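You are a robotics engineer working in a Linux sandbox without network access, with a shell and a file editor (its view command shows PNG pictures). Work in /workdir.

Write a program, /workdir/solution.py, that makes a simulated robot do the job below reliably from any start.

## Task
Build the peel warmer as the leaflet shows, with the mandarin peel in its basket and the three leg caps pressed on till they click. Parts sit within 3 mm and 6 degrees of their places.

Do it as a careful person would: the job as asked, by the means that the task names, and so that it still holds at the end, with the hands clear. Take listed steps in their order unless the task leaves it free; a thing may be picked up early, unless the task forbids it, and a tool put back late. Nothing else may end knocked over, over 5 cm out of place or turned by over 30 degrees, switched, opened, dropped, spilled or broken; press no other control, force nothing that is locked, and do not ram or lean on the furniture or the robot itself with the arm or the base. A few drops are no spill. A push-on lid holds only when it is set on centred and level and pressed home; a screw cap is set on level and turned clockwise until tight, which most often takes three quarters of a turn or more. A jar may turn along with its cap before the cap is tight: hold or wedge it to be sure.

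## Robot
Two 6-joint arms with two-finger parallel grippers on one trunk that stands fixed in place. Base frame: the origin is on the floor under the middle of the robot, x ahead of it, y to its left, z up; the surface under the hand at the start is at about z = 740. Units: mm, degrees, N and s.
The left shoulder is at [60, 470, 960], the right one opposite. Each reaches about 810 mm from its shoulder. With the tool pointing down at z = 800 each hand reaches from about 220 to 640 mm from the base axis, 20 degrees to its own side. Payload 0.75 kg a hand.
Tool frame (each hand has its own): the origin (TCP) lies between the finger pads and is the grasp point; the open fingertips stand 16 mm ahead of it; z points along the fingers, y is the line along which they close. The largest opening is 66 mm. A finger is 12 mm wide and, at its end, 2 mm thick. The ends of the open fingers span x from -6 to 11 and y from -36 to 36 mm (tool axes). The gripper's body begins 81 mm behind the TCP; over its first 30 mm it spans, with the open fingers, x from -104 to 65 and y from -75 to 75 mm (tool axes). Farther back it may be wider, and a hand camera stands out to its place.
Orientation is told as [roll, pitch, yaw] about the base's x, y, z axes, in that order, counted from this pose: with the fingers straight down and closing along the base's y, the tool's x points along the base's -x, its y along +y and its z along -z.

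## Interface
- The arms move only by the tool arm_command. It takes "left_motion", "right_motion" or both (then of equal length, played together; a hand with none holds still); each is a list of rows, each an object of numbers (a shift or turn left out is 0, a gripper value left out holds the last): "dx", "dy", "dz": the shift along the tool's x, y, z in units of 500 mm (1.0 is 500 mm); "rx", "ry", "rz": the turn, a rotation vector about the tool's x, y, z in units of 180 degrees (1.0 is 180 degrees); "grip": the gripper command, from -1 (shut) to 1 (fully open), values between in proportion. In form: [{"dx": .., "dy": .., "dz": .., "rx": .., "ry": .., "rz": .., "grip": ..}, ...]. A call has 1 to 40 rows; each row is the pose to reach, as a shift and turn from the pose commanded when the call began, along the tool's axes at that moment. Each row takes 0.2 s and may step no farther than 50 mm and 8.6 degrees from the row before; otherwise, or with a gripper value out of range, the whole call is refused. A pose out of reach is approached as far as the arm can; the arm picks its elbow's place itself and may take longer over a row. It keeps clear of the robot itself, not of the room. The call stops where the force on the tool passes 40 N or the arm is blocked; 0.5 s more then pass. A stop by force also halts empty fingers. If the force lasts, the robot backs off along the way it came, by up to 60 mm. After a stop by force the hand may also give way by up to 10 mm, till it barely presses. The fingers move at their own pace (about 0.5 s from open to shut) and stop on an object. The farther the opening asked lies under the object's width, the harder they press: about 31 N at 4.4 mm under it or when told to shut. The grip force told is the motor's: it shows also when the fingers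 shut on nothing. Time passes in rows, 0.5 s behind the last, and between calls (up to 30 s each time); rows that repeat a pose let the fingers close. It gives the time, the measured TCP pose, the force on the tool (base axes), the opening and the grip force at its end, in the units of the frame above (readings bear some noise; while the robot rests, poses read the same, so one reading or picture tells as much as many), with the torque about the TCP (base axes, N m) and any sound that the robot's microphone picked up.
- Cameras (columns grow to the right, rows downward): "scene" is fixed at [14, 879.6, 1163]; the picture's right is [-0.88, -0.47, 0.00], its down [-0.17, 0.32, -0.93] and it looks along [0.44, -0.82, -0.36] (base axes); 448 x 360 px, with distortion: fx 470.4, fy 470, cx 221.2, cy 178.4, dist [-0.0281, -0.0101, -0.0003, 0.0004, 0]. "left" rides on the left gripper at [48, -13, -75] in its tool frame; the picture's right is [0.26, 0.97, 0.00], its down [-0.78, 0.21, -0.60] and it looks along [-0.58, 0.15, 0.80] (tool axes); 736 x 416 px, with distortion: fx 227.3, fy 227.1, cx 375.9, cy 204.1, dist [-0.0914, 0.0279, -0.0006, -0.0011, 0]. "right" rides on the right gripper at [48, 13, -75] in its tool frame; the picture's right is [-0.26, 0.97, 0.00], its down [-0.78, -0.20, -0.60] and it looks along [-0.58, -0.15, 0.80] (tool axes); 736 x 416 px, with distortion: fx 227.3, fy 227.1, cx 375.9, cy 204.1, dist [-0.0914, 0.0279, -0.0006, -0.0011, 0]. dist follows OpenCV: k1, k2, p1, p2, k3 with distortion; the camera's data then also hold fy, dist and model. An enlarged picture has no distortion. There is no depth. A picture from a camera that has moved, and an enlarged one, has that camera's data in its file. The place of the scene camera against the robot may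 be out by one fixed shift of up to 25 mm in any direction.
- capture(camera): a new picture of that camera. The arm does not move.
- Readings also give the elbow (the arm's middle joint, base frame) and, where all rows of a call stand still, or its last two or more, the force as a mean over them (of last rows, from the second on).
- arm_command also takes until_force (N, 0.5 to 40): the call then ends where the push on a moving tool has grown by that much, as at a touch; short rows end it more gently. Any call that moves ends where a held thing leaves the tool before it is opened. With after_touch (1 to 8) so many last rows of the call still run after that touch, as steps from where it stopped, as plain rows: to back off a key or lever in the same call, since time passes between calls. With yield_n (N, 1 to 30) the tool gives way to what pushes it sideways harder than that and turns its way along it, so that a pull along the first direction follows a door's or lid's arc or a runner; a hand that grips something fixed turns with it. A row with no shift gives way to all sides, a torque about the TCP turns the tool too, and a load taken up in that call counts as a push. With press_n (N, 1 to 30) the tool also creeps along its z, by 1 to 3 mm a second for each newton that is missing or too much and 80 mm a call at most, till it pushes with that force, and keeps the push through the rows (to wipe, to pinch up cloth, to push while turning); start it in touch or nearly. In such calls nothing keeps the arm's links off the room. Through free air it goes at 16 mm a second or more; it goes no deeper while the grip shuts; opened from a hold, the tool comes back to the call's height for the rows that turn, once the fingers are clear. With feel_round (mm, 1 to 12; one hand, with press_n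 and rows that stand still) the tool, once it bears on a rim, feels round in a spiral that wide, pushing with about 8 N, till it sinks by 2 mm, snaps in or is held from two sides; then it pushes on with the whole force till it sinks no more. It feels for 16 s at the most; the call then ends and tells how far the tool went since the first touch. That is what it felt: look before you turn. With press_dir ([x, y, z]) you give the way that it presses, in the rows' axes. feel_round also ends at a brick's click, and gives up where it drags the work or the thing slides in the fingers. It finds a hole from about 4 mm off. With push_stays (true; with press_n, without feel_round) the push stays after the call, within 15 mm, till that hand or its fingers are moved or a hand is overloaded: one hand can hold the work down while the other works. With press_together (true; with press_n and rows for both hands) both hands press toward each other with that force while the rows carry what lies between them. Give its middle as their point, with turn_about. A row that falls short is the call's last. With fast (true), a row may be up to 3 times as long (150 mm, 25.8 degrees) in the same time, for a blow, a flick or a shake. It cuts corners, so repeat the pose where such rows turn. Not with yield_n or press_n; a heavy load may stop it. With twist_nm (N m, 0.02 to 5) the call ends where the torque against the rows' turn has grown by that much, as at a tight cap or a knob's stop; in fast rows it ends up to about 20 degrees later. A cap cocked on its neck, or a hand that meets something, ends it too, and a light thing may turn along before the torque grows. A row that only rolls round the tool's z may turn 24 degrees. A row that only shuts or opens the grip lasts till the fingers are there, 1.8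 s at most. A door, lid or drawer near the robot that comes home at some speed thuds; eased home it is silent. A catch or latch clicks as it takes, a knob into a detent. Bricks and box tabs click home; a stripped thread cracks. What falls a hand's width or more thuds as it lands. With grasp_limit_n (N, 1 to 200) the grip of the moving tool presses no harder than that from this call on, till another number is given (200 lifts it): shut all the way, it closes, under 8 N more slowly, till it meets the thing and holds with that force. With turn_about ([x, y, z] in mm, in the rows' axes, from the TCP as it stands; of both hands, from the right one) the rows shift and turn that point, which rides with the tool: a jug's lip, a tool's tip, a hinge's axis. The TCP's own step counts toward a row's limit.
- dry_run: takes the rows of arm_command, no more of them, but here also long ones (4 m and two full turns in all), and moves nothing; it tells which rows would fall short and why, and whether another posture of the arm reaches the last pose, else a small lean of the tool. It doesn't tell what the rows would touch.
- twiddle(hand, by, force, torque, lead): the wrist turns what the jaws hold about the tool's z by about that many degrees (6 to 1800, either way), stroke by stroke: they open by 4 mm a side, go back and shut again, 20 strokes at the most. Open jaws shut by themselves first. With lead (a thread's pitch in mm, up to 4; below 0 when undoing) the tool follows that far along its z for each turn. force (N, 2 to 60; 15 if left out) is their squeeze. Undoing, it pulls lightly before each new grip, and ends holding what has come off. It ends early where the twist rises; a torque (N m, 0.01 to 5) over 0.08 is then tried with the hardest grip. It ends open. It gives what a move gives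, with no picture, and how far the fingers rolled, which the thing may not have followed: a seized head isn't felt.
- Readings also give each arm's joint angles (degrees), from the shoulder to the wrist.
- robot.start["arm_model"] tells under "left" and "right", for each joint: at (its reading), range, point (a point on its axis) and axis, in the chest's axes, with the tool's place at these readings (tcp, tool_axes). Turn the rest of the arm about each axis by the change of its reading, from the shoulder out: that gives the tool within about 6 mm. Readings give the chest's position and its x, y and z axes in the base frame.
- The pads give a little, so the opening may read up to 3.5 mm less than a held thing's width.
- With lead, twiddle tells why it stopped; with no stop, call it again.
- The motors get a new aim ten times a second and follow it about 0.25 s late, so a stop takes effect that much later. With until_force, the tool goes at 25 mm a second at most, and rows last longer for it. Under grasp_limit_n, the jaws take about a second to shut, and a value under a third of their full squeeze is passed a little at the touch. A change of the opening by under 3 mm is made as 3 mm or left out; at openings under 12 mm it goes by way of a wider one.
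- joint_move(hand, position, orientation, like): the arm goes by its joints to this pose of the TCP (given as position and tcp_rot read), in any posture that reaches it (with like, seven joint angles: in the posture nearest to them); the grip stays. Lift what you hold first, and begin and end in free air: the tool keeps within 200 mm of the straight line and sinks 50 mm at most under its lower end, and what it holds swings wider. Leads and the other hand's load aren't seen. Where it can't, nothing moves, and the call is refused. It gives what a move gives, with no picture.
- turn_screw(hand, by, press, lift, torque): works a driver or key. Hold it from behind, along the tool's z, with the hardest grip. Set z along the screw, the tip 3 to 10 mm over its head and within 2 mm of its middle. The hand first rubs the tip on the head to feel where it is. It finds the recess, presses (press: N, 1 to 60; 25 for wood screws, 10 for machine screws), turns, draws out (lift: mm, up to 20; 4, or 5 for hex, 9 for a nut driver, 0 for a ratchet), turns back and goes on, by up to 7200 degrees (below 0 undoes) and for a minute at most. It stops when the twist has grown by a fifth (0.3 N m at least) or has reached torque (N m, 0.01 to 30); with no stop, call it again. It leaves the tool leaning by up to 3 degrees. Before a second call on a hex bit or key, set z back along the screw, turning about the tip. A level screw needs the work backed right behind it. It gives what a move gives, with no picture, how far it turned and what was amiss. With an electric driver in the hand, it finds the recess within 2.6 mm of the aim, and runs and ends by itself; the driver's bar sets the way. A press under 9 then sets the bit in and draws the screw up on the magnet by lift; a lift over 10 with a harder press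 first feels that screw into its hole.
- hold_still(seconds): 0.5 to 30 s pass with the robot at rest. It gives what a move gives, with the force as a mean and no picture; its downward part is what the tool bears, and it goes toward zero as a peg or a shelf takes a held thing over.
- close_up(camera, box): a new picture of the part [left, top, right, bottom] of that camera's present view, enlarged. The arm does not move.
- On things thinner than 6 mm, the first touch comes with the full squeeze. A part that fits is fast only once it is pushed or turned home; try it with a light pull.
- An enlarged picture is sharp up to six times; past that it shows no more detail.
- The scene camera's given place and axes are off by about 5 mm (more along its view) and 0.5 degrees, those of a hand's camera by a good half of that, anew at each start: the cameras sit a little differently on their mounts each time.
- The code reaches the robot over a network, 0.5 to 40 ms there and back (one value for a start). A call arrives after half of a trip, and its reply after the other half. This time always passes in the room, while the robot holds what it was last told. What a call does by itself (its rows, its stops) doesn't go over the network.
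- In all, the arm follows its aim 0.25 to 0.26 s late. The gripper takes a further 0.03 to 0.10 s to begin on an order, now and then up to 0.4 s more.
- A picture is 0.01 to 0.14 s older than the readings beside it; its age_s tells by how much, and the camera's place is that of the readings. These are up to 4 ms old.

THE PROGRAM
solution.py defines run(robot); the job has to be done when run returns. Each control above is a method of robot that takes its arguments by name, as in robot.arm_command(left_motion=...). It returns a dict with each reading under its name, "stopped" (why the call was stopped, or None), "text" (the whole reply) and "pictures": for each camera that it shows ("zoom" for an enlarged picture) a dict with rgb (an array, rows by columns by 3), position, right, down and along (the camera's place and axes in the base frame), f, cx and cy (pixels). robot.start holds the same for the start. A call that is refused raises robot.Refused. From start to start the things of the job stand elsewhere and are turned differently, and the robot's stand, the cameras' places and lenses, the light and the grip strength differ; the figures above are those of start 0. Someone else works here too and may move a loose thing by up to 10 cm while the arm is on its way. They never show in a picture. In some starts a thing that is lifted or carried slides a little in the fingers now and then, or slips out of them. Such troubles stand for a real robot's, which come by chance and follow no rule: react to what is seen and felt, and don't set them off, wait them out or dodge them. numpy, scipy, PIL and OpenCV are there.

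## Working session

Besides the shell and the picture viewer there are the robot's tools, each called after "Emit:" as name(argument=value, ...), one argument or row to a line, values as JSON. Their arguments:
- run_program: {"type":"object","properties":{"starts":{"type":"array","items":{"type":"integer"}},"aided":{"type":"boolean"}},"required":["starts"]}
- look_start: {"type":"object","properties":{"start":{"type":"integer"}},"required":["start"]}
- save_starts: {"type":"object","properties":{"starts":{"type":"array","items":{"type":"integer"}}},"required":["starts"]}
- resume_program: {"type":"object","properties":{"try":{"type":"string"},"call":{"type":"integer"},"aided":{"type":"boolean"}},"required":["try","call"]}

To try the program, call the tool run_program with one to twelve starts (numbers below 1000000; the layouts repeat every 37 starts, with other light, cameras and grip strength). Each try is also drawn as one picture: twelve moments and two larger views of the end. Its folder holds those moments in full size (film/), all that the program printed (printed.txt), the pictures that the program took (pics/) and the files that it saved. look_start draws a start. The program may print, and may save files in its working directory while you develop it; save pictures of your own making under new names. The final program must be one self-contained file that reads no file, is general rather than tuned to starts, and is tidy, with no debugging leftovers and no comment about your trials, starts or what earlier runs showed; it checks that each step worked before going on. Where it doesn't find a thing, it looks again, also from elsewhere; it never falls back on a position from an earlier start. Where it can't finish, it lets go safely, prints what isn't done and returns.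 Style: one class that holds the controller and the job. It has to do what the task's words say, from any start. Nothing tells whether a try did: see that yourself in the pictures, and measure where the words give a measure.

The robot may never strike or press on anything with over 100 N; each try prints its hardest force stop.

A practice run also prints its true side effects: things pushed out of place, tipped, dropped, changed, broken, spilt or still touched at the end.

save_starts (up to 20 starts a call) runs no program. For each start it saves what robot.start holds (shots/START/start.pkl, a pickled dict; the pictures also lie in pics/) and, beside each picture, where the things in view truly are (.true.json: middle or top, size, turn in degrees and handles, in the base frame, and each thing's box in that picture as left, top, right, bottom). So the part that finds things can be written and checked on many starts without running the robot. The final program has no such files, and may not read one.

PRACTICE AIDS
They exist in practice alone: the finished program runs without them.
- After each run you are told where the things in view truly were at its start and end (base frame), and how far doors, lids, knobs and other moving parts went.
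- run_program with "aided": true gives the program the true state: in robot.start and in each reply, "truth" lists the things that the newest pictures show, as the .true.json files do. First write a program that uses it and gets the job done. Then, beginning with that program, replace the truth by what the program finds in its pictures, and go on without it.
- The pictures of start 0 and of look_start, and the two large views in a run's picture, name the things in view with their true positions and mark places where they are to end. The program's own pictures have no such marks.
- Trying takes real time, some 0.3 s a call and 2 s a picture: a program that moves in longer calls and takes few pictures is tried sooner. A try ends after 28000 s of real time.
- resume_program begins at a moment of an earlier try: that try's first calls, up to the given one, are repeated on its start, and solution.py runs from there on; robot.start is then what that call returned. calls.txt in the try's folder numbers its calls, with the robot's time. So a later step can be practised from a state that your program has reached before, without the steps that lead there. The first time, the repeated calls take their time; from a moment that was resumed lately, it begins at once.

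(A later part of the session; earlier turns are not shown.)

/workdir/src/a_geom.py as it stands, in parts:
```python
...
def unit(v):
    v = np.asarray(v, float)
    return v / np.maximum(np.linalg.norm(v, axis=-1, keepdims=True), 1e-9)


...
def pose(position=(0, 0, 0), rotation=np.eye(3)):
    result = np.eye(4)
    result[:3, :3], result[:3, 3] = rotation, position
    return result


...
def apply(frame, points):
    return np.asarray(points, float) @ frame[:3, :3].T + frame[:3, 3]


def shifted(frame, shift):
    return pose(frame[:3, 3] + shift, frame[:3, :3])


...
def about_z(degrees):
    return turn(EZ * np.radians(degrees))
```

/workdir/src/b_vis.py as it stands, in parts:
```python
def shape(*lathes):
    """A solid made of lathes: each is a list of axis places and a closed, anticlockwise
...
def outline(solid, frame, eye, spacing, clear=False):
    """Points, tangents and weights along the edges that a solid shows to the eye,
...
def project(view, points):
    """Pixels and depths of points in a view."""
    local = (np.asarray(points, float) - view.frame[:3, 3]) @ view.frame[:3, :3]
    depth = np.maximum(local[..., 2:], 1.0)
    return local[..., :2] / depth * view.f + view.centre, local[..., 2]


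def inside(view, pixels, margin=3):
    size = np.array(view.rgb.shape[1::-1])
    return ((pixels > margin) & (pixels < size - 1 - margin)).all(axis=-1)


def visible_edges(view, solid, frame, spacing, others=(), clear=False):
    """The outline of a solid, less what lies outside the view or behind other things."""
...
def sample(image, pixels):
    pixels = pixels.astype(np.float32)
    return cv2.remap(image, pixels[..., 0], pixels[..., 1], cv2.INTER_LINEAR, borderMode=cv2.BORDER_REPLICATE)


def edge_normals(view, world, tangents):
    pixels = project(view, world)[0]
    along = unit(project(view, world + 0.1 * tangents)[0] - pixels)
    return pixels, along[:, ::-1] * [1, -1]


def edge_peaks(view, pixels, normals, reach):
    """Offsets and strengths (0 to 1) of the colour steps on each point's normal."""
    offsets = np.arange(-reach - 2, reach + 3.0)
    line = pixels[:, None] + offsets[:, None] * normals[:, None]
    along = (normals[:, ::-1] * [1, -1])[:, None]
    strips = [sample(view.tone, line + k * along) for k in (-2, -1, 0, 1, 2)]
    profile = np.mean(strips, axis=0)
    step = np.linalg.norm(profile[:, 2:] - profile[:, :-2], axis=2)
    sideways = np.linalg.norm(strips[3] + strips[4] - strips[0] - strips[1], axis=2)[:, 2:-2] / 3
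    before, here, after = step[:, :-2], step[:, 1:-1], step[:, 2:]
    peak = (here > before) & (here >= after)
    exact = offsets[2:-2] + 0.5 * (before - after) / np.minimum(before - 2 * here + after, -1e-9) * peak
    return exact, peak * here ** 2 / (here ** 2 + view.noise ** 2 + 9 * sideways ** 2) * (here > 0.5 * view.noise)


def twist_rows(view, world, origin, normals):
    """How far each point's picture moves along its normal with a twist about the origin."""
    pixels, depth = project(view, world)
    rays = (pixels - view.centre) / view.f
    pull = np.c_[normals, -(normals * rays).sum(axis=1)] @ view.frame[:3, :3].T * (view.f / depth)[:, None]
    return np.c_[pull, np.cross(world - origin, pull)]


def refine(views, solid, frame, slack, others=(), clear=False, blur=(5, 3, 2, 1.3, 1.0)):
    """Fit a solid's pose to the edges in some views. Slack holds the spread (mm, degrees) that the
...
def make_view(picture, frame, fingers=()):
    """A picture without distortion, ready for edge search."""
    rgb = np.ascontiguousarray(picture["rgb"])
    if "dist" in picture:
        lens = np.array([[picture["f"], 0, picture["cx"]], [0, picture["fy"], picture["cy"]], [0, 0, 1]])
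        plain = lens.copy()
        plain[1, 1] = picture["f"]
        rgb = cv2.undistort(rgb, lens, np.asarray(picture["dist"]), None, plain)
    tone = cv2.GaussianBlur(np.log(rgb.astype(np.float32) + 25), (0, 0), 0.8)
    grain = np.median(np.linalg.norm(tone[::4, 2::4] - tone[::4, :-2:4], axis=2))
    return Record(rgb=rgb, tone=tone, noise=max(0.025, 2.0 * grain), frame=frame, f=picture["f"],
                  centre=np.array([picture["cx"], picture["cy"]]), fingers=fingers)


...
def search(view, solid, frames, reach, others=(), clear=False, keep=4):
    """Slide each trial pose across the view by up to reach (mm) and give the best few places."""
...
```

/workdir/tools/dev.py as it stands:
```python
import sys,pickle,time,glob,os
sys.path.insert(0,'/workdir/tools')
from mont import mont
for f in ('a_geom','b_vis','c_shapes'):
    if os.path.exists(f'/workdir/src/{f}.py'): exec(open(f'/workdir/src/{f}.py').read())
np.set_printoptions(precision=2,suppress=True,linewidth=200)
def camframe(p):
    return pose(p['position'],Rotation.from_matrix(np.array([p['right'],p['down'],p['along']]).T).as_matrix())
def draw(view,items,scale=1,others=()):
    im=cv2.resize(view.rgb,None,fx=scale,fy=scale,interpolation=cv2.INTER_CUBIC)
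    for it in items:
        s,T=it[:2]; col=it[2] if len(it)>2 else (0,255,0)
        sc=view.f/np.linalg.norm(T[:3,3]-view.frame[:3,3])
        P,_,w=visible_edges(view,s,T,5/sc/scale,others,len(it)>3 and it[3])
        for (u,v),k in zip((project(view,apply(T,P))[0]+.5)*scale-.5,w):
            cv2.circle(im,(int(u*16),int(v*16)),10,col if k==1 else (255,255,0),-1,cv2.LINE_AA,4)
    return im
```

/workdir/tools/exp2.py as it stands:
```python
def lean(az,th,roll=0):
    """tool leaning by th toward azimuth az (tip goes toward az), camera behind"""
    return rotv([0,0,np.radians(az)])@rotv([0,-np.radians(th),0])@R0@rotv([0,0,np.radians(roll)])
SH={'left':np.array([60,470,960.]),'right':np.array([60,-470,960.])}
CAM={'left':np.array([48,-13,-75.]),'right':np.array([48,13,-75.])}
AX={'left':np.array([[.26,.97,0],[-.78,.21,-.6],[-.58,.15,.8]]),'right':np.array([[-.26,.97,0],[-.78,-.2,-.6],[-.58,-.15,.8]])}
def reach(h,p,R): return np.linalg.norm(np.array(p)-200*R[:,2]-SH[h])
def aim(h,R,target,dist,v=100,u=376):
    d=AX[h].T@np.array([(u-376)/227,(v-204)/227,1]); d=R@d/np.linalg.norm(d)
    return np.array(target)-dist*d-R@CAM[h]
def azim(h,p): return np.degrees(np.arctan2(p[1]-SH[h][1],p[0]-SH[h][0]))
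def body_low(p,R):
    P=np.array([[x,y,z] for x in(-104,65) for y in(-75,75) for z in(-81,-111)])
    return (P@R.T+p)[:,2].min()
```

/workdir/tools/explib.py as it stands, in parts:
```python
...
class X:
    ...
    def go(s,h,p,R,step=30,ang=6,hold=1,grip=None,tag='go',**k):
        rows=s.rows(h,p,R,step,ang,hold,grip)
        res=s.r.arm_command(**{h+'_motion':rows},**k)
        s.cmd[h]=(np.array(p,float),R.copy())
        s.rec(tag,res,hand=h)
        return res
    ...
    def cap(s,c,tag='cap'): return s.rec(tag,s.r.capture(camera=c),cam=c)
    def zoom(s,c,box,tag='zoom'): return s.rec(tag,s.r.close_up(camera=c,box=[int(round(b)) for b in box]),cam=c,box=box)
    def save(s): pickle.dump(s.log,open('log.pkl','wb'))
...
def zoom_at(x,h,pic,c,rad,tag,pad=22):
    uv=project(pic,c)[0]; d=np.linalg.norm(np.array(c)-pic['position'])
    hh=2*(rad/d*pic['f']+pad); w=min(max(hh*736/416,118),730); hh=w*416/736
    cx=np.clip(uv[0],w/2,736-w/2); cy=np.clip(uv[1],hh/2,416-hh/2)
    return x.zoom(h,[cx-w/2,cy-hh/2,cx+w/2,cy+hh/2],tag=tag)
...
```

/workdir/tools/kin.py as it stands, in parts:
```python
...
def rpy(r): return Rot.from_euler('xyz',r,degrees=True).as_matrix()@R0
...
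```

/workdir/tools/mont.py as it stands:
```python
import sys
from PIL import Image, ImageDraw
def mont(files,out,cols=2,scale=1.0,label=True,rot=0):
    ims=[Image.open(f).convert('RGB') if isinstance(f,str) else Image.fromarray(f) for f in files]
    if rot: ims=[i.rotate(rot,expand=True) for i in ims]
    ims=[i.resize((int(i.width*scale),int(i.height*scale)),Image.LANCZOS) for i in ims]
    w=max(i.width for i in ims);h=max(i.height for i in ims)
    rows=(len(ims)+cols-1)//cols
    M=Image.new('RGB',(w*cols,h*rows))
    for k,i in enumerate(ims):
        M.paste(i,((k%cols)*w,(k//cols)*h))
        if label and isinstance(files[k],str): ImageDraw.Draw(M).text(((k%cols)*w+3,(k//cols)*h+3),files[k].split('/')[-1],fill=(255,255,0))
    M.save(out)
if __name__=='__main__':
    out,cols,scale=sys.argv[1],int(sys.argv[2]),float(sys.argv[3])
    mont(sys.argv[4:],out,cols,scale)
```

View /workdir/scratch/a.png

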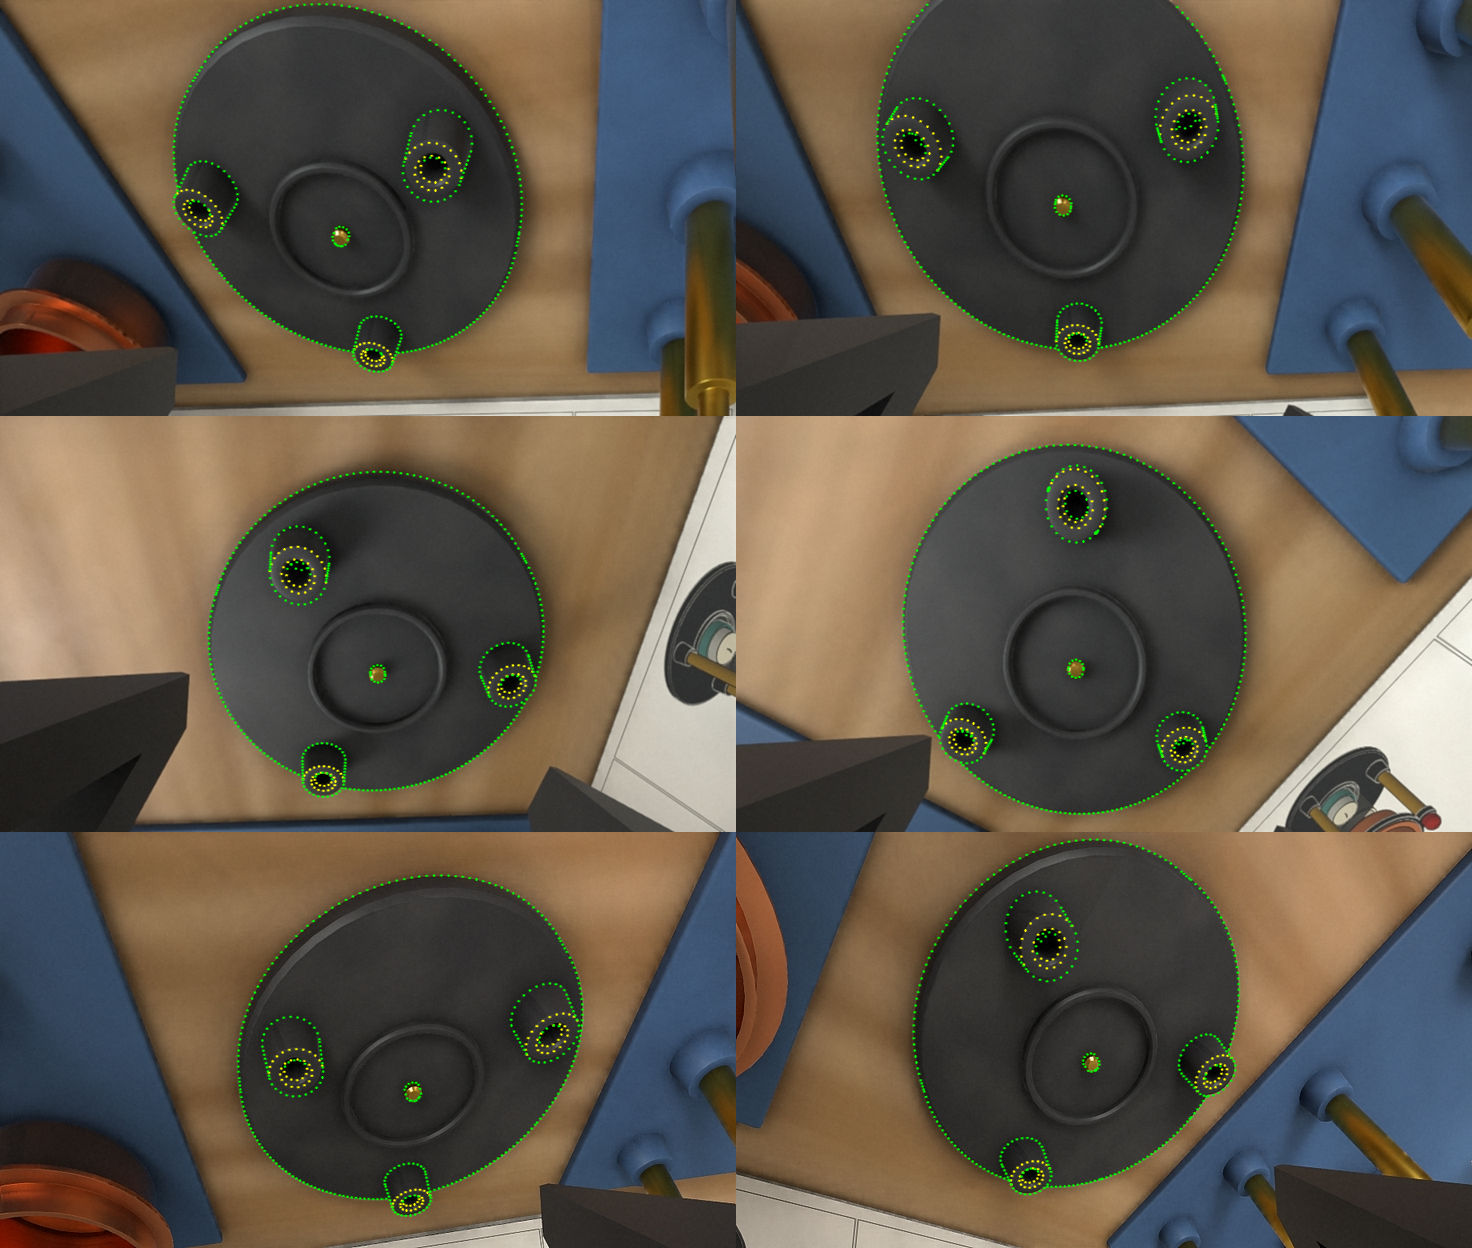

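```bash
cd /workdir; cat >> tools/dev.py <<'E'
def hough(fits,places,rr,zz,step=0.1,nphi=72,power=1.0):
    R,Z=np.meshgrid(np.arange(*rr,step),np.arange(*zz,step)[::-1]); acc=np.zeros(R.shape); cnt=np.zeros(R.shape)+1e-9
    for v,T in fits:
        gx,gy=(cv2.Sobel(v.tone,cv2.CV_32F,*d,scale=.25) for d in((1,0),(0,1)))
        G=np.dstack([(gx*gx).sum(2),(gx*gy).sum(2),(gy*gy).sum(2)])
        for ox,oy in places:
            for ph in np.linspace(0,2*np.pi,nphi,endpoint=False)+np.random.rand():
                o=np.array([np.cos(ph),np.sin(ph),0]); P=apply(T,R[...,None]*o+Z[...,None]*EZ+[ox,oy,0])
                px=project(v,P)[0]; t=T[:3,:3]@np.array([-o[1],o[0],0])
                a=unit(project(v,P[::10,::10].reshape(-1,3).mean(0)+.1*t)[0]-project(v,P[::10,::10].reshape(-1,3).mean(0))[0]); n=np.array([a[1],-a[0]])
                g=sample(G,px); s=g[...,0]*n[0]**2+2*g[...,1]*n[0]*n[1]+g[...,2]*n[1]**2; tot=g[...,0]+g[...,2]+1e-9
                m=inside(v,px); s=np.maximum(s,0); acc+=m*(s/tot)**3*np.minimum(np.sqrt(s),.25)**power; cnt+=m
    return acc/cnt,rr,zz,step
def hshow(H,zoom=2,prof=None):
    A,rr,zz,step=H; A=(A-A.min())/(np.percentile(A,99.9)-A.min()); im=cv2.applyColorMap((np.clip(A,0,1)**.8*255).astype(np.uint8),cv2.COLORMAP_INFERNO)[...,::-1]
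    im=np.ascontiguousarray(cv2.resize(im,None,fx=zoom,fy=zoom)); k=zoom/step; X=lambda r:int((r-rr[0])*k+zoom/2); Y=lambda z:int((zz[1]-step-z)*k+zoom/2)
    for r in range(int(np.ceil(rr[0])),int(rr[1])+1):
        cv2.line(im,(X(r),0),(X(r),8 if r%5 else 16),(255,255,255),1)
        if r%5==0: cv2.putText(im,str(r),(X(r)+2,26),0,.4,(255,255,255),1)
    for z in range(int(np.ceil(zz[0])),int(zz[1])+1):
        cv2.line(im,(0,Y(z)),(8 if z%5 else 16,Y(z)),(255,255,255),1)
        if z%5==0: cv2.putText(im,str(z),(18,Y(z)+4),0,.4,(255,255,255),1)
    if prof is not None: cv2.polylines(im,[np.array([(X(p[0]),Y(p[1])) for p in prof])],True,(0,255,0),1)
    return im
def hpeaks(H,n=8):
    from scipy.ndimage import maximum_filter
    A,rr,zz,step=H; m=(A==maximum_filter(A,int(.7/step)|1)); i,j=np.nonzero(m); o=np.argsort(-A[i,j])[:n]
    return [(round(rr[0]+j[k]*step,1),round(zz[1]-step-i[k]*step,1),int(100*A[i[k],j[k]]/A.max())) for k in o]
E
cat > scratch/f2.py <<'E'
exec(open('/workdir/tools/dev.py').read())
np.set_printoptions(legacy='1.25')
tri=lambda r:[(r*np.cos(a),r*np.sin(a)) for a in np.radians([0,120,240])]
B=shape(([(0,0)],[(0,0),(80,0),(80,10),(78,12),(0,12)]),
        (tri(62),[(4.7,12),(12,12),(11,30,.5),(6.5,30,.5),(4.7,28,.5)]),
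        ([(0,0)],[(0,12),(3.5,12,.5),(3.5,16),(2,18),(0,18)]))
F=[]
for s,c0 in((0,[476,67,740]),(22,[476,3,740])):
  L=pickle.load(open(f'runs/007_start{s}/log.pkl','rb'))
  for d in [d for d in L if d['tag']=='cal_z'][::7]:
    p=d['pictures']['zoom']; v=make_view(p,camframe(p))
    T=pose(c0,about_z(1)); eye=v.frame[:3,3]
    c=search(v,B,[shifted(T,(T[:3,3]-eye)*k) for k in(-.06,-.03,0,.03,.06)],30,keep=2)
    r=max((refine([v],B,x,(20,10),blur=(8,5,3,2,1.3,1)) for x in c),key=lambda r:r.found)
    if r.found>.6: F.append((v,r.frame))
print(len(F))
H=[hough(F,[(0,0)],(70,85),(-4,18),nphi=36),hough(F,[(0,0)],(24,39),(5,22),nphi=36),hough(F,tri(62),(0.5,16),(8,35),nphi=16),hough(F,[(0,0)],(0.5,8),(6,24),nphi=36)]
for h in H: print(hpeaks(h))
mont([hshow(h,2) for h in H],'scratch/a.png',4)
E
time python3 scratch/f2.py
```

```text
32
[(80.4, 9.3, 100), (81.9, 12.6, 36), (75.1, -2.7, 12), (75.6, -1.7, 12), (75.3, 3.8, 9), (73.1, -0.5, 7), (70.8, -4.0, 6), (73.8, 10.6, 6)]
[(30.1, 15.3, 100), (32.1, 11.9, 98), (33.5, 10.2, 79), (33.4, 16.5, 77), (29.5, 12.8, 77), (33.9, 15.4, 75), (30.2, 8.6, 67), (26.8, 15.3, 50)]
[(5.1, 28.0, 100), (10.4, 29.7, 77), (12.2, 12.4, 50), (1.7, 34.1, 33), (0.6, 33.4, 33), (1.5, 32.1, 32), (11.7, 20.4, 32), (14.7, 15.9, 31)]
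[(4.3, 15.9, 100), (4.7, 13.5, 93), (2.2, 17.1, 79), (2.0, 8.5, 45), (0.5, 6.8, 39), (0.5, 14.0, 29)]
real	0m22.536s
user	0m21.784s
sys	0m0.763s
```

View /workdir/scratch/a.png

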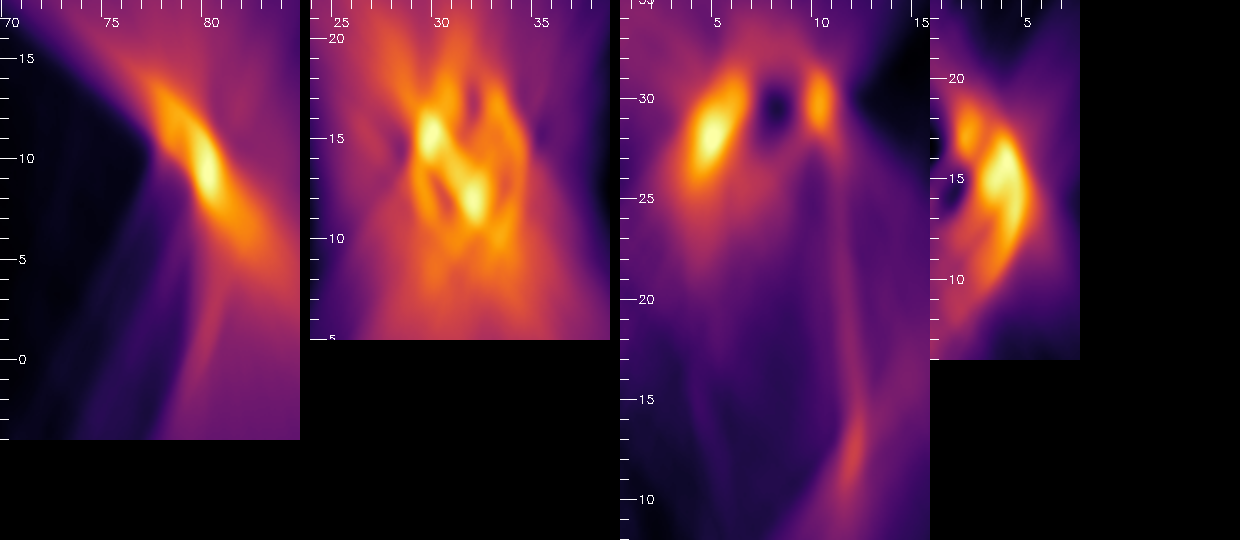

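```bash
cd /workdir; cat >> tools/exp2.py <<'E'
GP=np.array([[x,y,z] for x in np.linspace(-104,65,9) for y in np.linspace(-75,75,7) for z in(-81,-111,-150)]+[[x,y*s,z] for x in(-15,15) for s in(-1,1) for y,z in((36,16),(45,-15),(60,-45))],float)
def clear(p,R,T):
    P=GP@R.T+p; m=P[:,2].min()-750
    for t in T:
        c=np.array(t['centre'])
        if 'leaflet' in t['name']:
            sel=np.abs(P[:,1]-c[1])<240
            if sel.any(): m=min(m,(((c[0]-100)-P[sel,0])*.82+(P[sel,2]-740)*.57).min())
        elif 'board' not in t['name']:
            m=min(m,np.maximum(np.hypot(*(P[:,:2]-c[:2]).T)-t['size'][0]/2,P[:,2]-t['foot_top_z'][1]).min())
    return m
def hop(x,h,p,R,z=930):
    pp,RR=x.cmd[h]
    if pp[2]<z: x.go(h,[pp[0],pp[1],z],RR,step=45,ang=8,hold=0)
    if p[2]<z: x.go(h,[p[0],p[1],z],R,step=45,ang=8,hold=0)
    x.go(h,p,R,step=45,ang=8,hold=3)
E
cat tools/explib.py tools/kin.py tools/exp2.py > solution.py; cat >> solution.py <<'E'
def run(robot):
    x=X(robot); rng=np.random.default_rng(1)
    T=robot.start['truth']+[{'name':'leaflet','centre':[703,50,873]}]
    try:
      x.go('right',[330,-400,1000],rpy([0,0,0]),hold=2)
      for h,names in(('left',['peel warmer base','tealight holder','tealight','glass chimney','brass leg','pot ring']),('right',['copper pot','steeping basket','mandarin peel','copper lid','leg cap'])):
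        for nm in names:
          t=[t for t in T if t['name']==nm][0]; c=np.array(t['centre']); rad=np.linalg.norm(t['size'][1:])/2
          for el in(15,25,35,45,60):
            best=None
            for k in range(4000):
                R=lean(azim(h,c)+rng.uniform(-80,80),rng.uniform(0,60),rng.uniform(-15,15))
                dist=rng.uniform(110,260)+rad
                p=aim(h,R,c,dist,v=rng.uniform(60,150)-rad/dist*150+20)
                cam=p+R@CAM[h]; e=np.degrees(np.arcsin((cam[2]-c[2])/dist))
                if reach(h,p,R)>570 or reach(h,[p[0],p[1],930],R)>580 or reach(h,p,R)<230 or np.hypot(*(p-200*R[:,2]-SH[h])[:2])<200 or (p-200*R[:,2])[0]<130 or cam[0]<190 or clear(p,R,T)<28: continue
                cost=abs(e-el)+dist/15
                if best is None or cost<best[0]: best=(cost,p,R)
            if best is None: continue
            hop(x,h,best[1],best[2])
            r=x.cap(h,tag=nm); zoom_at(x,h,r['pictures'][h],c,rad,nm+'_z',pad=20)
        hop(x,h,[330,400 if h=='left' else -400,1000],rpy([0,0,0]))
      x.go('left',[420,230,1060],lean(-75,60),hold=2)
      for g in(1,-1):
        for yaw in(0,45,90):
          x.go('right',[400,-70,980],rpy([0,0,yaw]),hold=4,grip=g)
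          r=x.cap('left',tag='grip'); zoom_at(x,'left',r['pictures']['left'],[400,-70,1050],110,'grip_z',pad=10)
          zoom_at(x,'left',r['pictures']['left'],[400,-70,1010],50,'grip_z2',pad=10)
      for g in(1,.5,0,-.5,-1):
          x.go('right',[400,-70,980],rpy([0,0,90]),hold=4,grip=g); x.cap('right',tag='own'); x.zoom('right',[250,90,500,231],tag='own_z')
          x.go('left',*x.cmd['left'],hold=4,grip=g); x.cap('left',tag='own'); x.zoom('left',[250,90,500,231],tag='own_z')
    finally: x.save()
E
```

```text
(no output)
```

Emit:
run_program(
  starts=[0],
  aided=true,
)

```text
start 0: the program ran to its end; ended at 357 s after 333 calls; force stops 0; side effects: none; picture: runs/008_start0/film.png
truly, at the start (base frame, mm): peel warmer base middle [476.0, 67.0, 755.0], turned -89.0 degrees; tealight holder middle [297.0, 232.0, 754.0], turned 115.0 degrees; tealight middle [298.0, 316.0, 756.0], turned 105.0 degrees; glass chimney middle [344.0, 449.0, 774.0], turned 126.0 degrees; brass leg middle [415.0, 215.0, 807.0], turned -90.0 degrees; brass leg middle [480.0, 215.0, 807.0], turned -90.0 degrees; brass leg middle [545.0, 215.0, 807.0], turned -90.0 degrees; pot ring middle [489.0, 375.0, 759.0], turned -90.0 degrees; copper pot middle [510.0, -108.0, 776.0], turned -90.0 degrees; steeping basket middle [565.0, -232.0, 772.0], turned 107.0 degrees; mandarin peel middle [404.0, -107.0, 758.0], turned 103.0 degrees; copper lid middle [447.0, -229.0, 764.0], turned -87.0 degrees; leg cap middle [361.0, -260.0, 757.0], turned 146.0 degrees; leg cap middle [440.0, -305.0, 757.0], turned 78.0 degrees; leg cap middle [317.0, -156.0, 757.0], turned -54.0 degrees; peel warmer parts board middle [435.0, -200.0, 744.0], turned -90.0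 degrees
truly, at the end (base frame, mm): peel warmer base middle [476.0, 67.0, 755.0], turned -89.0 degrees; tealight holder middle [297.0, 232.0, 754.0], turned 115.0 degrees; tealight middle [298.0, 316.0, 756.0], turned 105.0 degrees; glass chimney middle [344.0, 449.0, 774.0], turned 126.0 degrees; brass leg middle [415.0, 215.0, 807.0], turned -90.0 degrees; brass leg middle [480.0, 215.0, 807.0], turned -90.0 degrees; brass leg middle [545.0, 215.0, 807.0], turned -90.0 degrees; pot ring middle [489.0, 375.0, 759.0], turned -90.0 degrees; copper pot middle [510.0, -108.0, 776.0], turned -90.0 degrees; steeping basket middle [565.0, -232.0, 772.0], turned 107.0 degrees; mandarin peel middle [404.0, -107.0, 758.0], turned 103.0 degrees; copper lid middle [447.0, -229.0, 764.0], turned -87.0 degrees; leg cap middle [361.0, -260.0, 757.0], turned 146.0 degrees; leg cap middle [440.0, -305.0, 757.0], turned 78.0 degrees; leg cap middle [317.0, -156.0, 757.0], turned -54.0 degrees; peel warmer parts board middle [435.0, -200.0, 744.0], turned -90.0 degrees
```

```bash
cd /workdir; python3 - <<'E'
import pickle,sys
sys.path.insert(0,'tools')
from mont import mont
L=pickle.load(open('runs/008_start0/log.pkl','rb'))
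Z={}
for d in L:
    if 'zoom' in d['pictures']: Z.setdefault(d['tag'],[]).append(d['pictures']['zoom']['rgb'])
print({k:len(v) for k,v in Z.items()})
mont([v[0][:,140:600] for k,v in Z.items() if k not in('grip_z','grip_z2','own_z')],'scratch/a.png',4,0.9)
mont([z[:,110:630] for z in [Z['grip_z'][0],Z['grip_z'][2],Z['grip_z'][5],Z['grip_z2'][0],Z['grip_z2'][2],Z['grip_z2'][5]]],'scratch/b.png',3,1)
E
```

```text
{'peel warmer base_z': 5, 'tealight holder_z': 5, 'tealight_z': 5, 'glass chimney_z': 5, 'brass leg_z': 5, 'pot ring_z': 5, 'copper pot_z': 5, 'steeping basket_z': 5, 'mandarin peel_z': 5, 'copper lid_z': 5, 'leg cap_z': 5, 'grip_z': 6, 'grip_z2': 6, 'own_z': 10}
```

View /workdir/scratch/a.png

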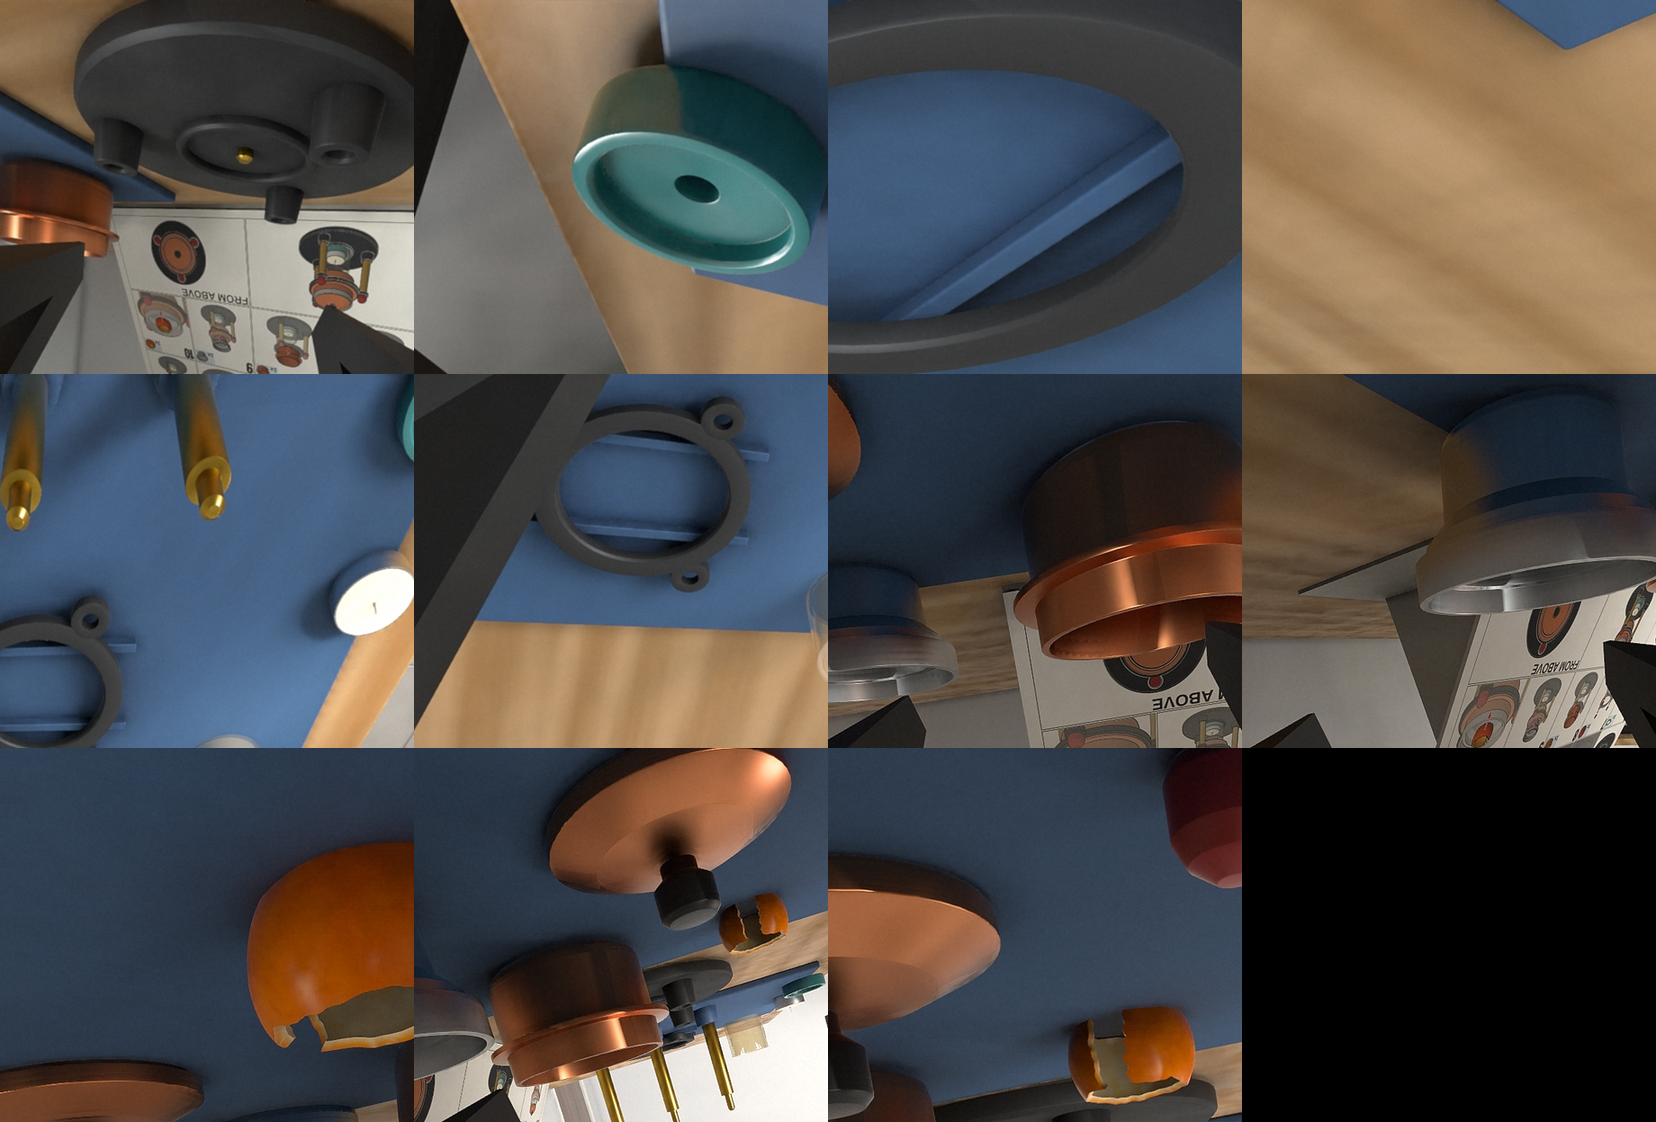

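View /workdir/scratch/b.png

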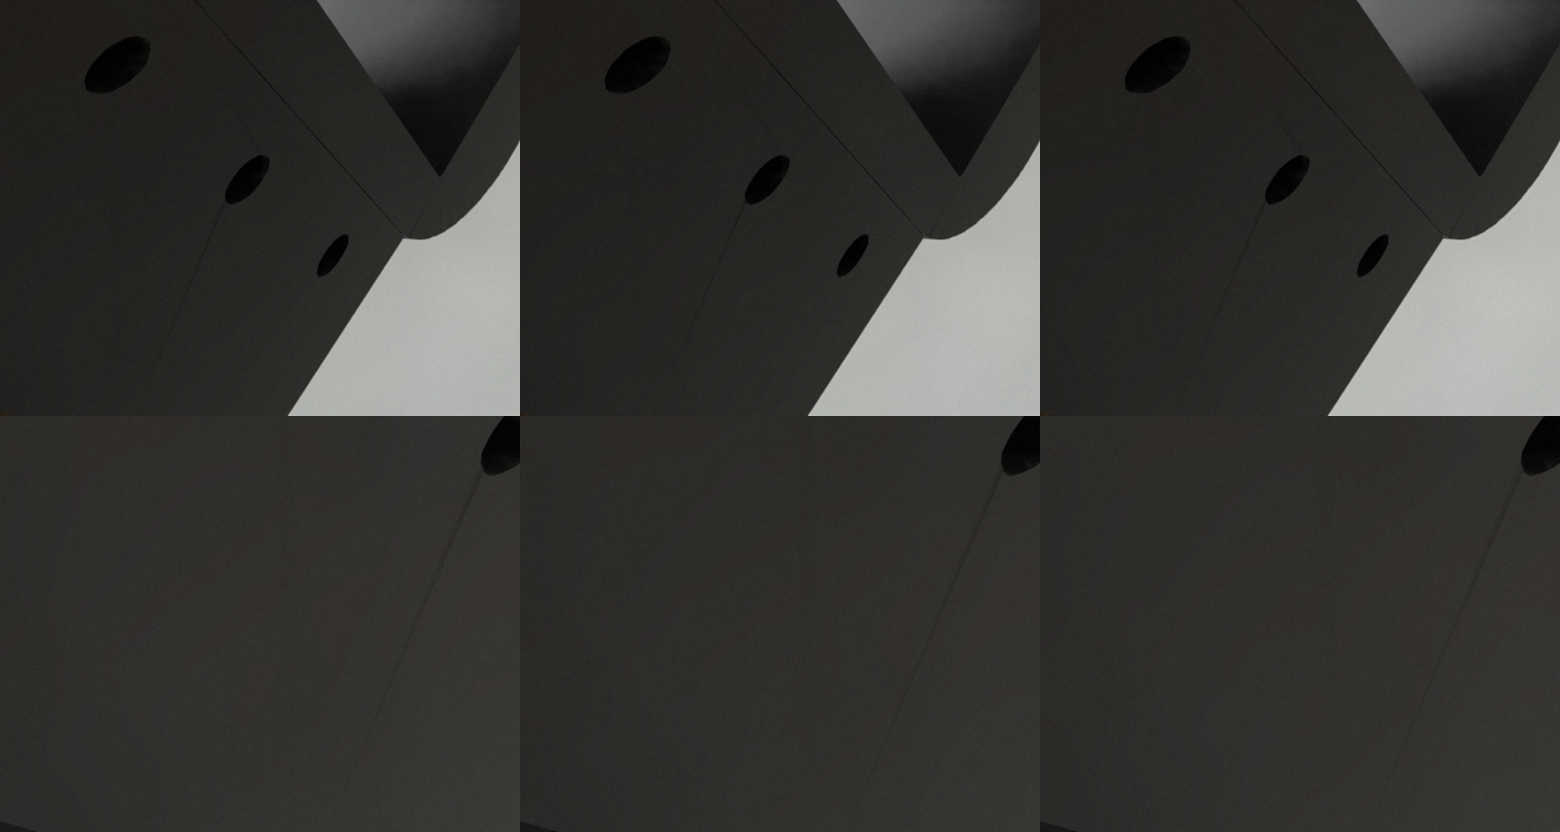

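```bash
cd /workdir; python3 - <<'E'
import sys,pickle; sys.path.insert(0,'tools')
from kin import *
np.set_printoptions(precision=0,suppress=True,linewidth=200)
L=pickle.load(open(f'runs/008_start0/log.pkl','rb'))
for d in L:
    if d['tag']!='go': continue
    h=d['hand']; ex=[k for k in d if not k.startswith(('left_','right_','chest')) and k not in('stopped','time','truth','pictures','tag','state','cmd','hand') and 'allow' not in k]
    if ex or d['stopped']: print(h,d['time'],d['cmd'][h][0],np.array(d[h+'_position'])-d['cmd'][h][0],d[h+'_joint angles'],d['stopped'],ex)
E
```

```text
left 50.2 [278. 237. 930.] [20. 17. -1.] [40.1, -20.7, 0.0, 150.9, 41.4, 5.4, -34.1] None ['left hand out of reach, approached as far as the arm can']
left 51.1 [278. 237. 821.] [ 21.  14. 108.] [40.8, -20.3, 0.0, 151.0, 45.8, 3.9, -38.1] None ['left hand out of reach, approached as far as the arm can']
left 61.1 [249. 271. 808.] [ 72.  18. 126.] [41.9, -19.5, 0.0, 160.6, -151.2, 24.8, 175.5] None ['left hand out of reach, approached as far as the arm can']
left 70.5 [274. 303. 818.] [ 81. -24. 154.] [31.0, -21.8, 0.0, 146.4, 60.8, 3.9, -66.7] None ['left hand out of reach, approached as far as the arm can']
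left 98.8 [333. 503. 930.] [ 202. -199.  163.] [2.6, 49.4, 0.0, 20.1, 57.7, 121.2, -85.2] None ['left hand out of reach, approached as far as the arm can']
left 121.5 [442. 286. 930.] [ 47. -69. 168.] [38.8, 42.5, 0.0, 19.2, -24.8, 121.2, 95.9] None ['left hand out of reach, approached as far as the arm can']
left 125.8 [391. 279. 930.] [105. -67. 161.] [38.9, 43.8, 0.0, 18.2, -25.0, 120.0, 96.0] None ['left hand out of reach, approached as far as the arm can']
left 130.2 [383. 256. 930.] [108. -40. 164.] [38.8, 42.5, 0.0, 20.2, -24.6, 120.2, 96.3] None ['left hand out of reach, approached as far as the arm can']
left 144.0 [403. 350. 930.] [ 120. -116.  142.] [20.6, 46.4, 0.0, 15.8, 19.3, 118.7, 123.9] None ['left hand out of reach, approached as far as the arm can']
right 237.2 [ 392. -141.  930.] [-2.  7. -2.] [46.2, 6.9, 0.0, 130.3, -174.8, 16.3, 174.5] None ['right hand out of reach, approached as far as the arm can']
right 293.1 [ 328. -261.  930.] [  1. -28.   7.] [32.6, -21.4, 0.0, 155.2, 165.3, 8.5, -175.1] None ['right hand out of reach, approached as far as the arm can']
right 293.9 [ 328. -261.  807.] [  1. -27. 113.] [31.7, -17.4, 0.0, 156.8, 164.9, 14.3, -175.2] None ['right hand out of reach, approached as far as the arm can']
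right 296.7 [ 328. -261.  930.] [ -3. -31.  25.] [31.5, -26.3, 0.0, 153.4, 96.9, 3.6, -107.0] None ['right hand out of reach, approached as far as the arm can']
right 297.5 [ 341. -261.  930.] [-14. -31.  26.] [31.4, -26.2, 0.0, 153.1, 88.5, 3.6, -97.8] None ['right hand out of reach, approached as far as the arm can']
right 298.3 [ 341. -261.  802.] [-14. -31. 155.] [31.4, -26.2, 0.0, 152.9, 89.7, 3.6, -99.4] None ['right hand out of reach, approached as far as the arm can']
right 300.0 [ 341. -261.  930.] [-14. -31.  27.] [31.4, -26.2, 0.0, 152.9, 87.7, 3.5, -97.4] None ['right hand out of reach, approached as far as the arm can']
```

```bash
cd /workdir; python3 - <<'E'
s=open('src/b_vis.py').read()
s=s.replace('''    step = np.linalg.norm(profile[:, 2:] - profile[:, :-2], axis=2)
    sideways = np.linalg.norm(strips[3] + strips[4] - strips[0] - strips[1], axis=2)[:, 2:-2] / 3
    before, here, after = step[:, :-2], step[:, 1:-1], step[:, 2:]
    peak = (here > before) & (here >= after)
    exact = offsets[2:-2] + 0.5 * (before - after) / np.minimum(before - 2 * here + after, -1e-9) * peak
    return exact, peak * here ** 2 / (here ** 2 + view.noise ** 2 + 9 * sideways ** 2) * (here > 0.5 * view.noise)
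''','''    step = np.linalg.norm(profile[:, 2:] - profile[:, :-2], axis=2)
    sideways = np.linalg.norm(strips[3] + strips[4] - strips[0] - strips[1], axis=2)[:, 2:-2] / 3
    before, here, after = step[:, :-2], step[:, 1:-1], step[:, 2:]
    noise = view.noise * (profile[:, 2:-2].mean(axis=2) + 25)
    peak = (here > before) & (here >= after) & (here > 0.5 * noise)
    exact = offsets[2:-2] + 0.5 * (before - after) / np.minimum(before - 2 * here + after, -1e-9) * peak
    return exact, peak * here ** 2 / (here ** 2 + noise ** 2 + 9 * sideways ** 2)
''').replace("strips = [sample(view.tone,","strips = [sample(view.smooth,")
s=s.replace('''    tone = cv2.GaussianBlur(np.log(rgb.astype(np.float32) + 25), (0, 0), 0.8)
''','''    smooth = cv2.GaussianBlur(rgb.astype(np.float32), (0, 0), 0.8)
    tone = np.log(smooth + 25)
''').replace("Record(rgb=rgb, tone=tone,","Record(rgb=rgb, smooth=smooth, tone=tone,")
open('src/b_vis.py','w').write(s)
E
cat >> tools/dev.py <<'E'
def fitgeom(make,x0,data,sig=None,iters=4,clear=False,others=lambda T:(),blur=(2,1.3,1)):
    """jointly refine outline numbers x and the poses in data=[(view,T)]"""
    x=np.array(x0,float); data=[list(d) for d in data]; n=len(x); sig=np.full(n,1.0) if sig is None else np.array(sig,float)
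    from scipy.spatial import cKDTree
    for it in range(iters):
        S=make(x); H=np.diag(1/sig**2); g=(np.array(x0)-x)/sig**2; fs=[]
        SS=[make(x+0.05*np.eye(n)[k]) for k in range(n)]
        for d in data:
            v=d[0]; r=refine([v],S,d[1],(10,10),others(d[1]),clear,blur=blur); T=d[1]=r.frame; fs.append(r.found)
            sc=v.f/np.linalg.norm(T[:3,3]-v.frame[:3,3]); P,t,w=visible_edges(v,S,T,5/sc,others(T),clear); W=apply(T,P)
            px,nr=edge_normals(v,W,t@T[:3,:3].T); off,st=edge_peaks(v,px,nr,7); s=2.0 if it<iters/2 else 1.2
            m=st*np.exp(-.5*(off/s)**2); tot=m.sum(1); tr=w*tot/(tot+.25)/(4*s)**2; gap=(m*off).sum(1)/(tot+1e-9)
            A=twist_rows(v,W,T[:3,3],nr); B=np.zeros((len(P),n))
            P0,t0,_=outline(S,T,v.frame[:3,3],5/sc,clear)
            for k in range(n):
                Pk,tk,_=outline(SS[k],T,v.frame[:3,3],5/sc,clear); dd,j=cKDTree(Pk).query(P,k=1)
                Q=Pk[j]+tk[j]*((P-Pk[j])*tk[j]).sum(1)[:,None]
                rad=np.linalg.norm(Q-P,axis=1)
                e=((project(v,apply(T,Q))[0]-px)*nr).sum(1)/0.05
                B[:,k]=np.where((np.abs(e)<2.5*sc)&(rad<.6),e,0)
            AA=A.T@(A*tr[:,None])+np.diag([1e-2]*3+[10]*3); AB=A.T@(B*tr[:,None]); Ai=np.linalg.inv(AA)
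            H+=B.T@(B*tr[:,None])-AB.T@Ai@AB; g+=B.T@(tr*gap)-AB.T@Ai@(A.T@(tr*gap))
        x+=np.clip(np.linalg.solve(H,g)*1.3,-.6,.6)
    print('found',np.round(fs,2)); print('x',x); print('sd',np.sqrt(np.diag(np.linalg.inv(H))))
    return x,data
E
cat > scratch/f3.py <<'E'
exec(open('/workdir/tools/dev.py').read())
tri=lambda r:[(r*np.cos(a),r*np.sin(a)) for a in np.radians([0,120,240])]
def make(x):
    return shape(([(0,0)],[(0,0),(80,0),(80,x[0],.3),(x[1],x[2],.3),(0,x[2])]),
        (tri(x[3]),[(x[4],x[2]),(x[5],x[2],.3),(x[6],30,.7),(x[7],30,.5),(x[4],x[8],.7)]),
        ([(0,0)],[(0,x[2]),(x[9],x[2],.5),(x[9],x[10]),(x[11],x[12]),(0,x[12])]),
        ([(0,0)],[(x[13],x[2]),(x[14],x[2]),(x[14],x[15]),(x[14]-1,x[15]+1),(x[13]+1,x[15]+1),(x[13],x[15])]))
x0=[10,78,12,62,5,12,10.5,6.5,28,4,16,2.5,17.5,30,33.5,15]
B=make(x0);F=[]
for run,tag,c0,st in(('007_start0','cal_z',[476,67,740],11),('007_start22','cal_z',[476,3,740],11),('008_start0','peel warmer base_z',[476,67,740],1)):
  L=pickle.load(open(f'runs/{run}/log.pkl','rb'))
  for d in [d for d in L if d['tag']==tag][::st]:
    p=d['pictures']['zoom']; v=make_view(p,camframe(p))
    T=pose(c0,about_z(1)); eye=v.frame[:3,3]
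    c=search(v,B,[shifted(T,(T[:3,3]-eye)*k) for k in(-.06,-.03,0,.03,.06)],30,keep=2)
    r=max((refine([v],B,x,(20,10),blur=(8,5,3,2,1.3,1)) for x in c),key=lambda r:r.found)
    if r.found>.5: F.append((v,r.frame))
x,F=fitgeom(make,x0,F,iters=6)
mont([draw(v,[(make(x),T)]) for v,T in F[-4:]],'scratch/a.png',2)
E
time python3 scratch/f3.py
```

```text
found [0.62 0.64 0.69 0.65 0.69 0.63 0.64 0.68 0.64 0.64 0.69 0.71 0.71 0.75 0.74 0.66 0.65 0.68 0.7  0.67 0.63 0.6  0.64 0.63 0.68]
x [ 9.97 78.39 11.97 62.24  5.15 11.94 10.42  5.97 28.58  3.53 15.54  2.55 17.58 29.95 33.92 15.3 ]
sd [0.18 0.09 0.13 0.07 0.1  0.07 0.06 0.11 0.25 0.18 0.73 0.55 0.65 0.08 0.07 0.17]
real	0m20.207s
user	0m19.548s
sys	0m0.822s
```

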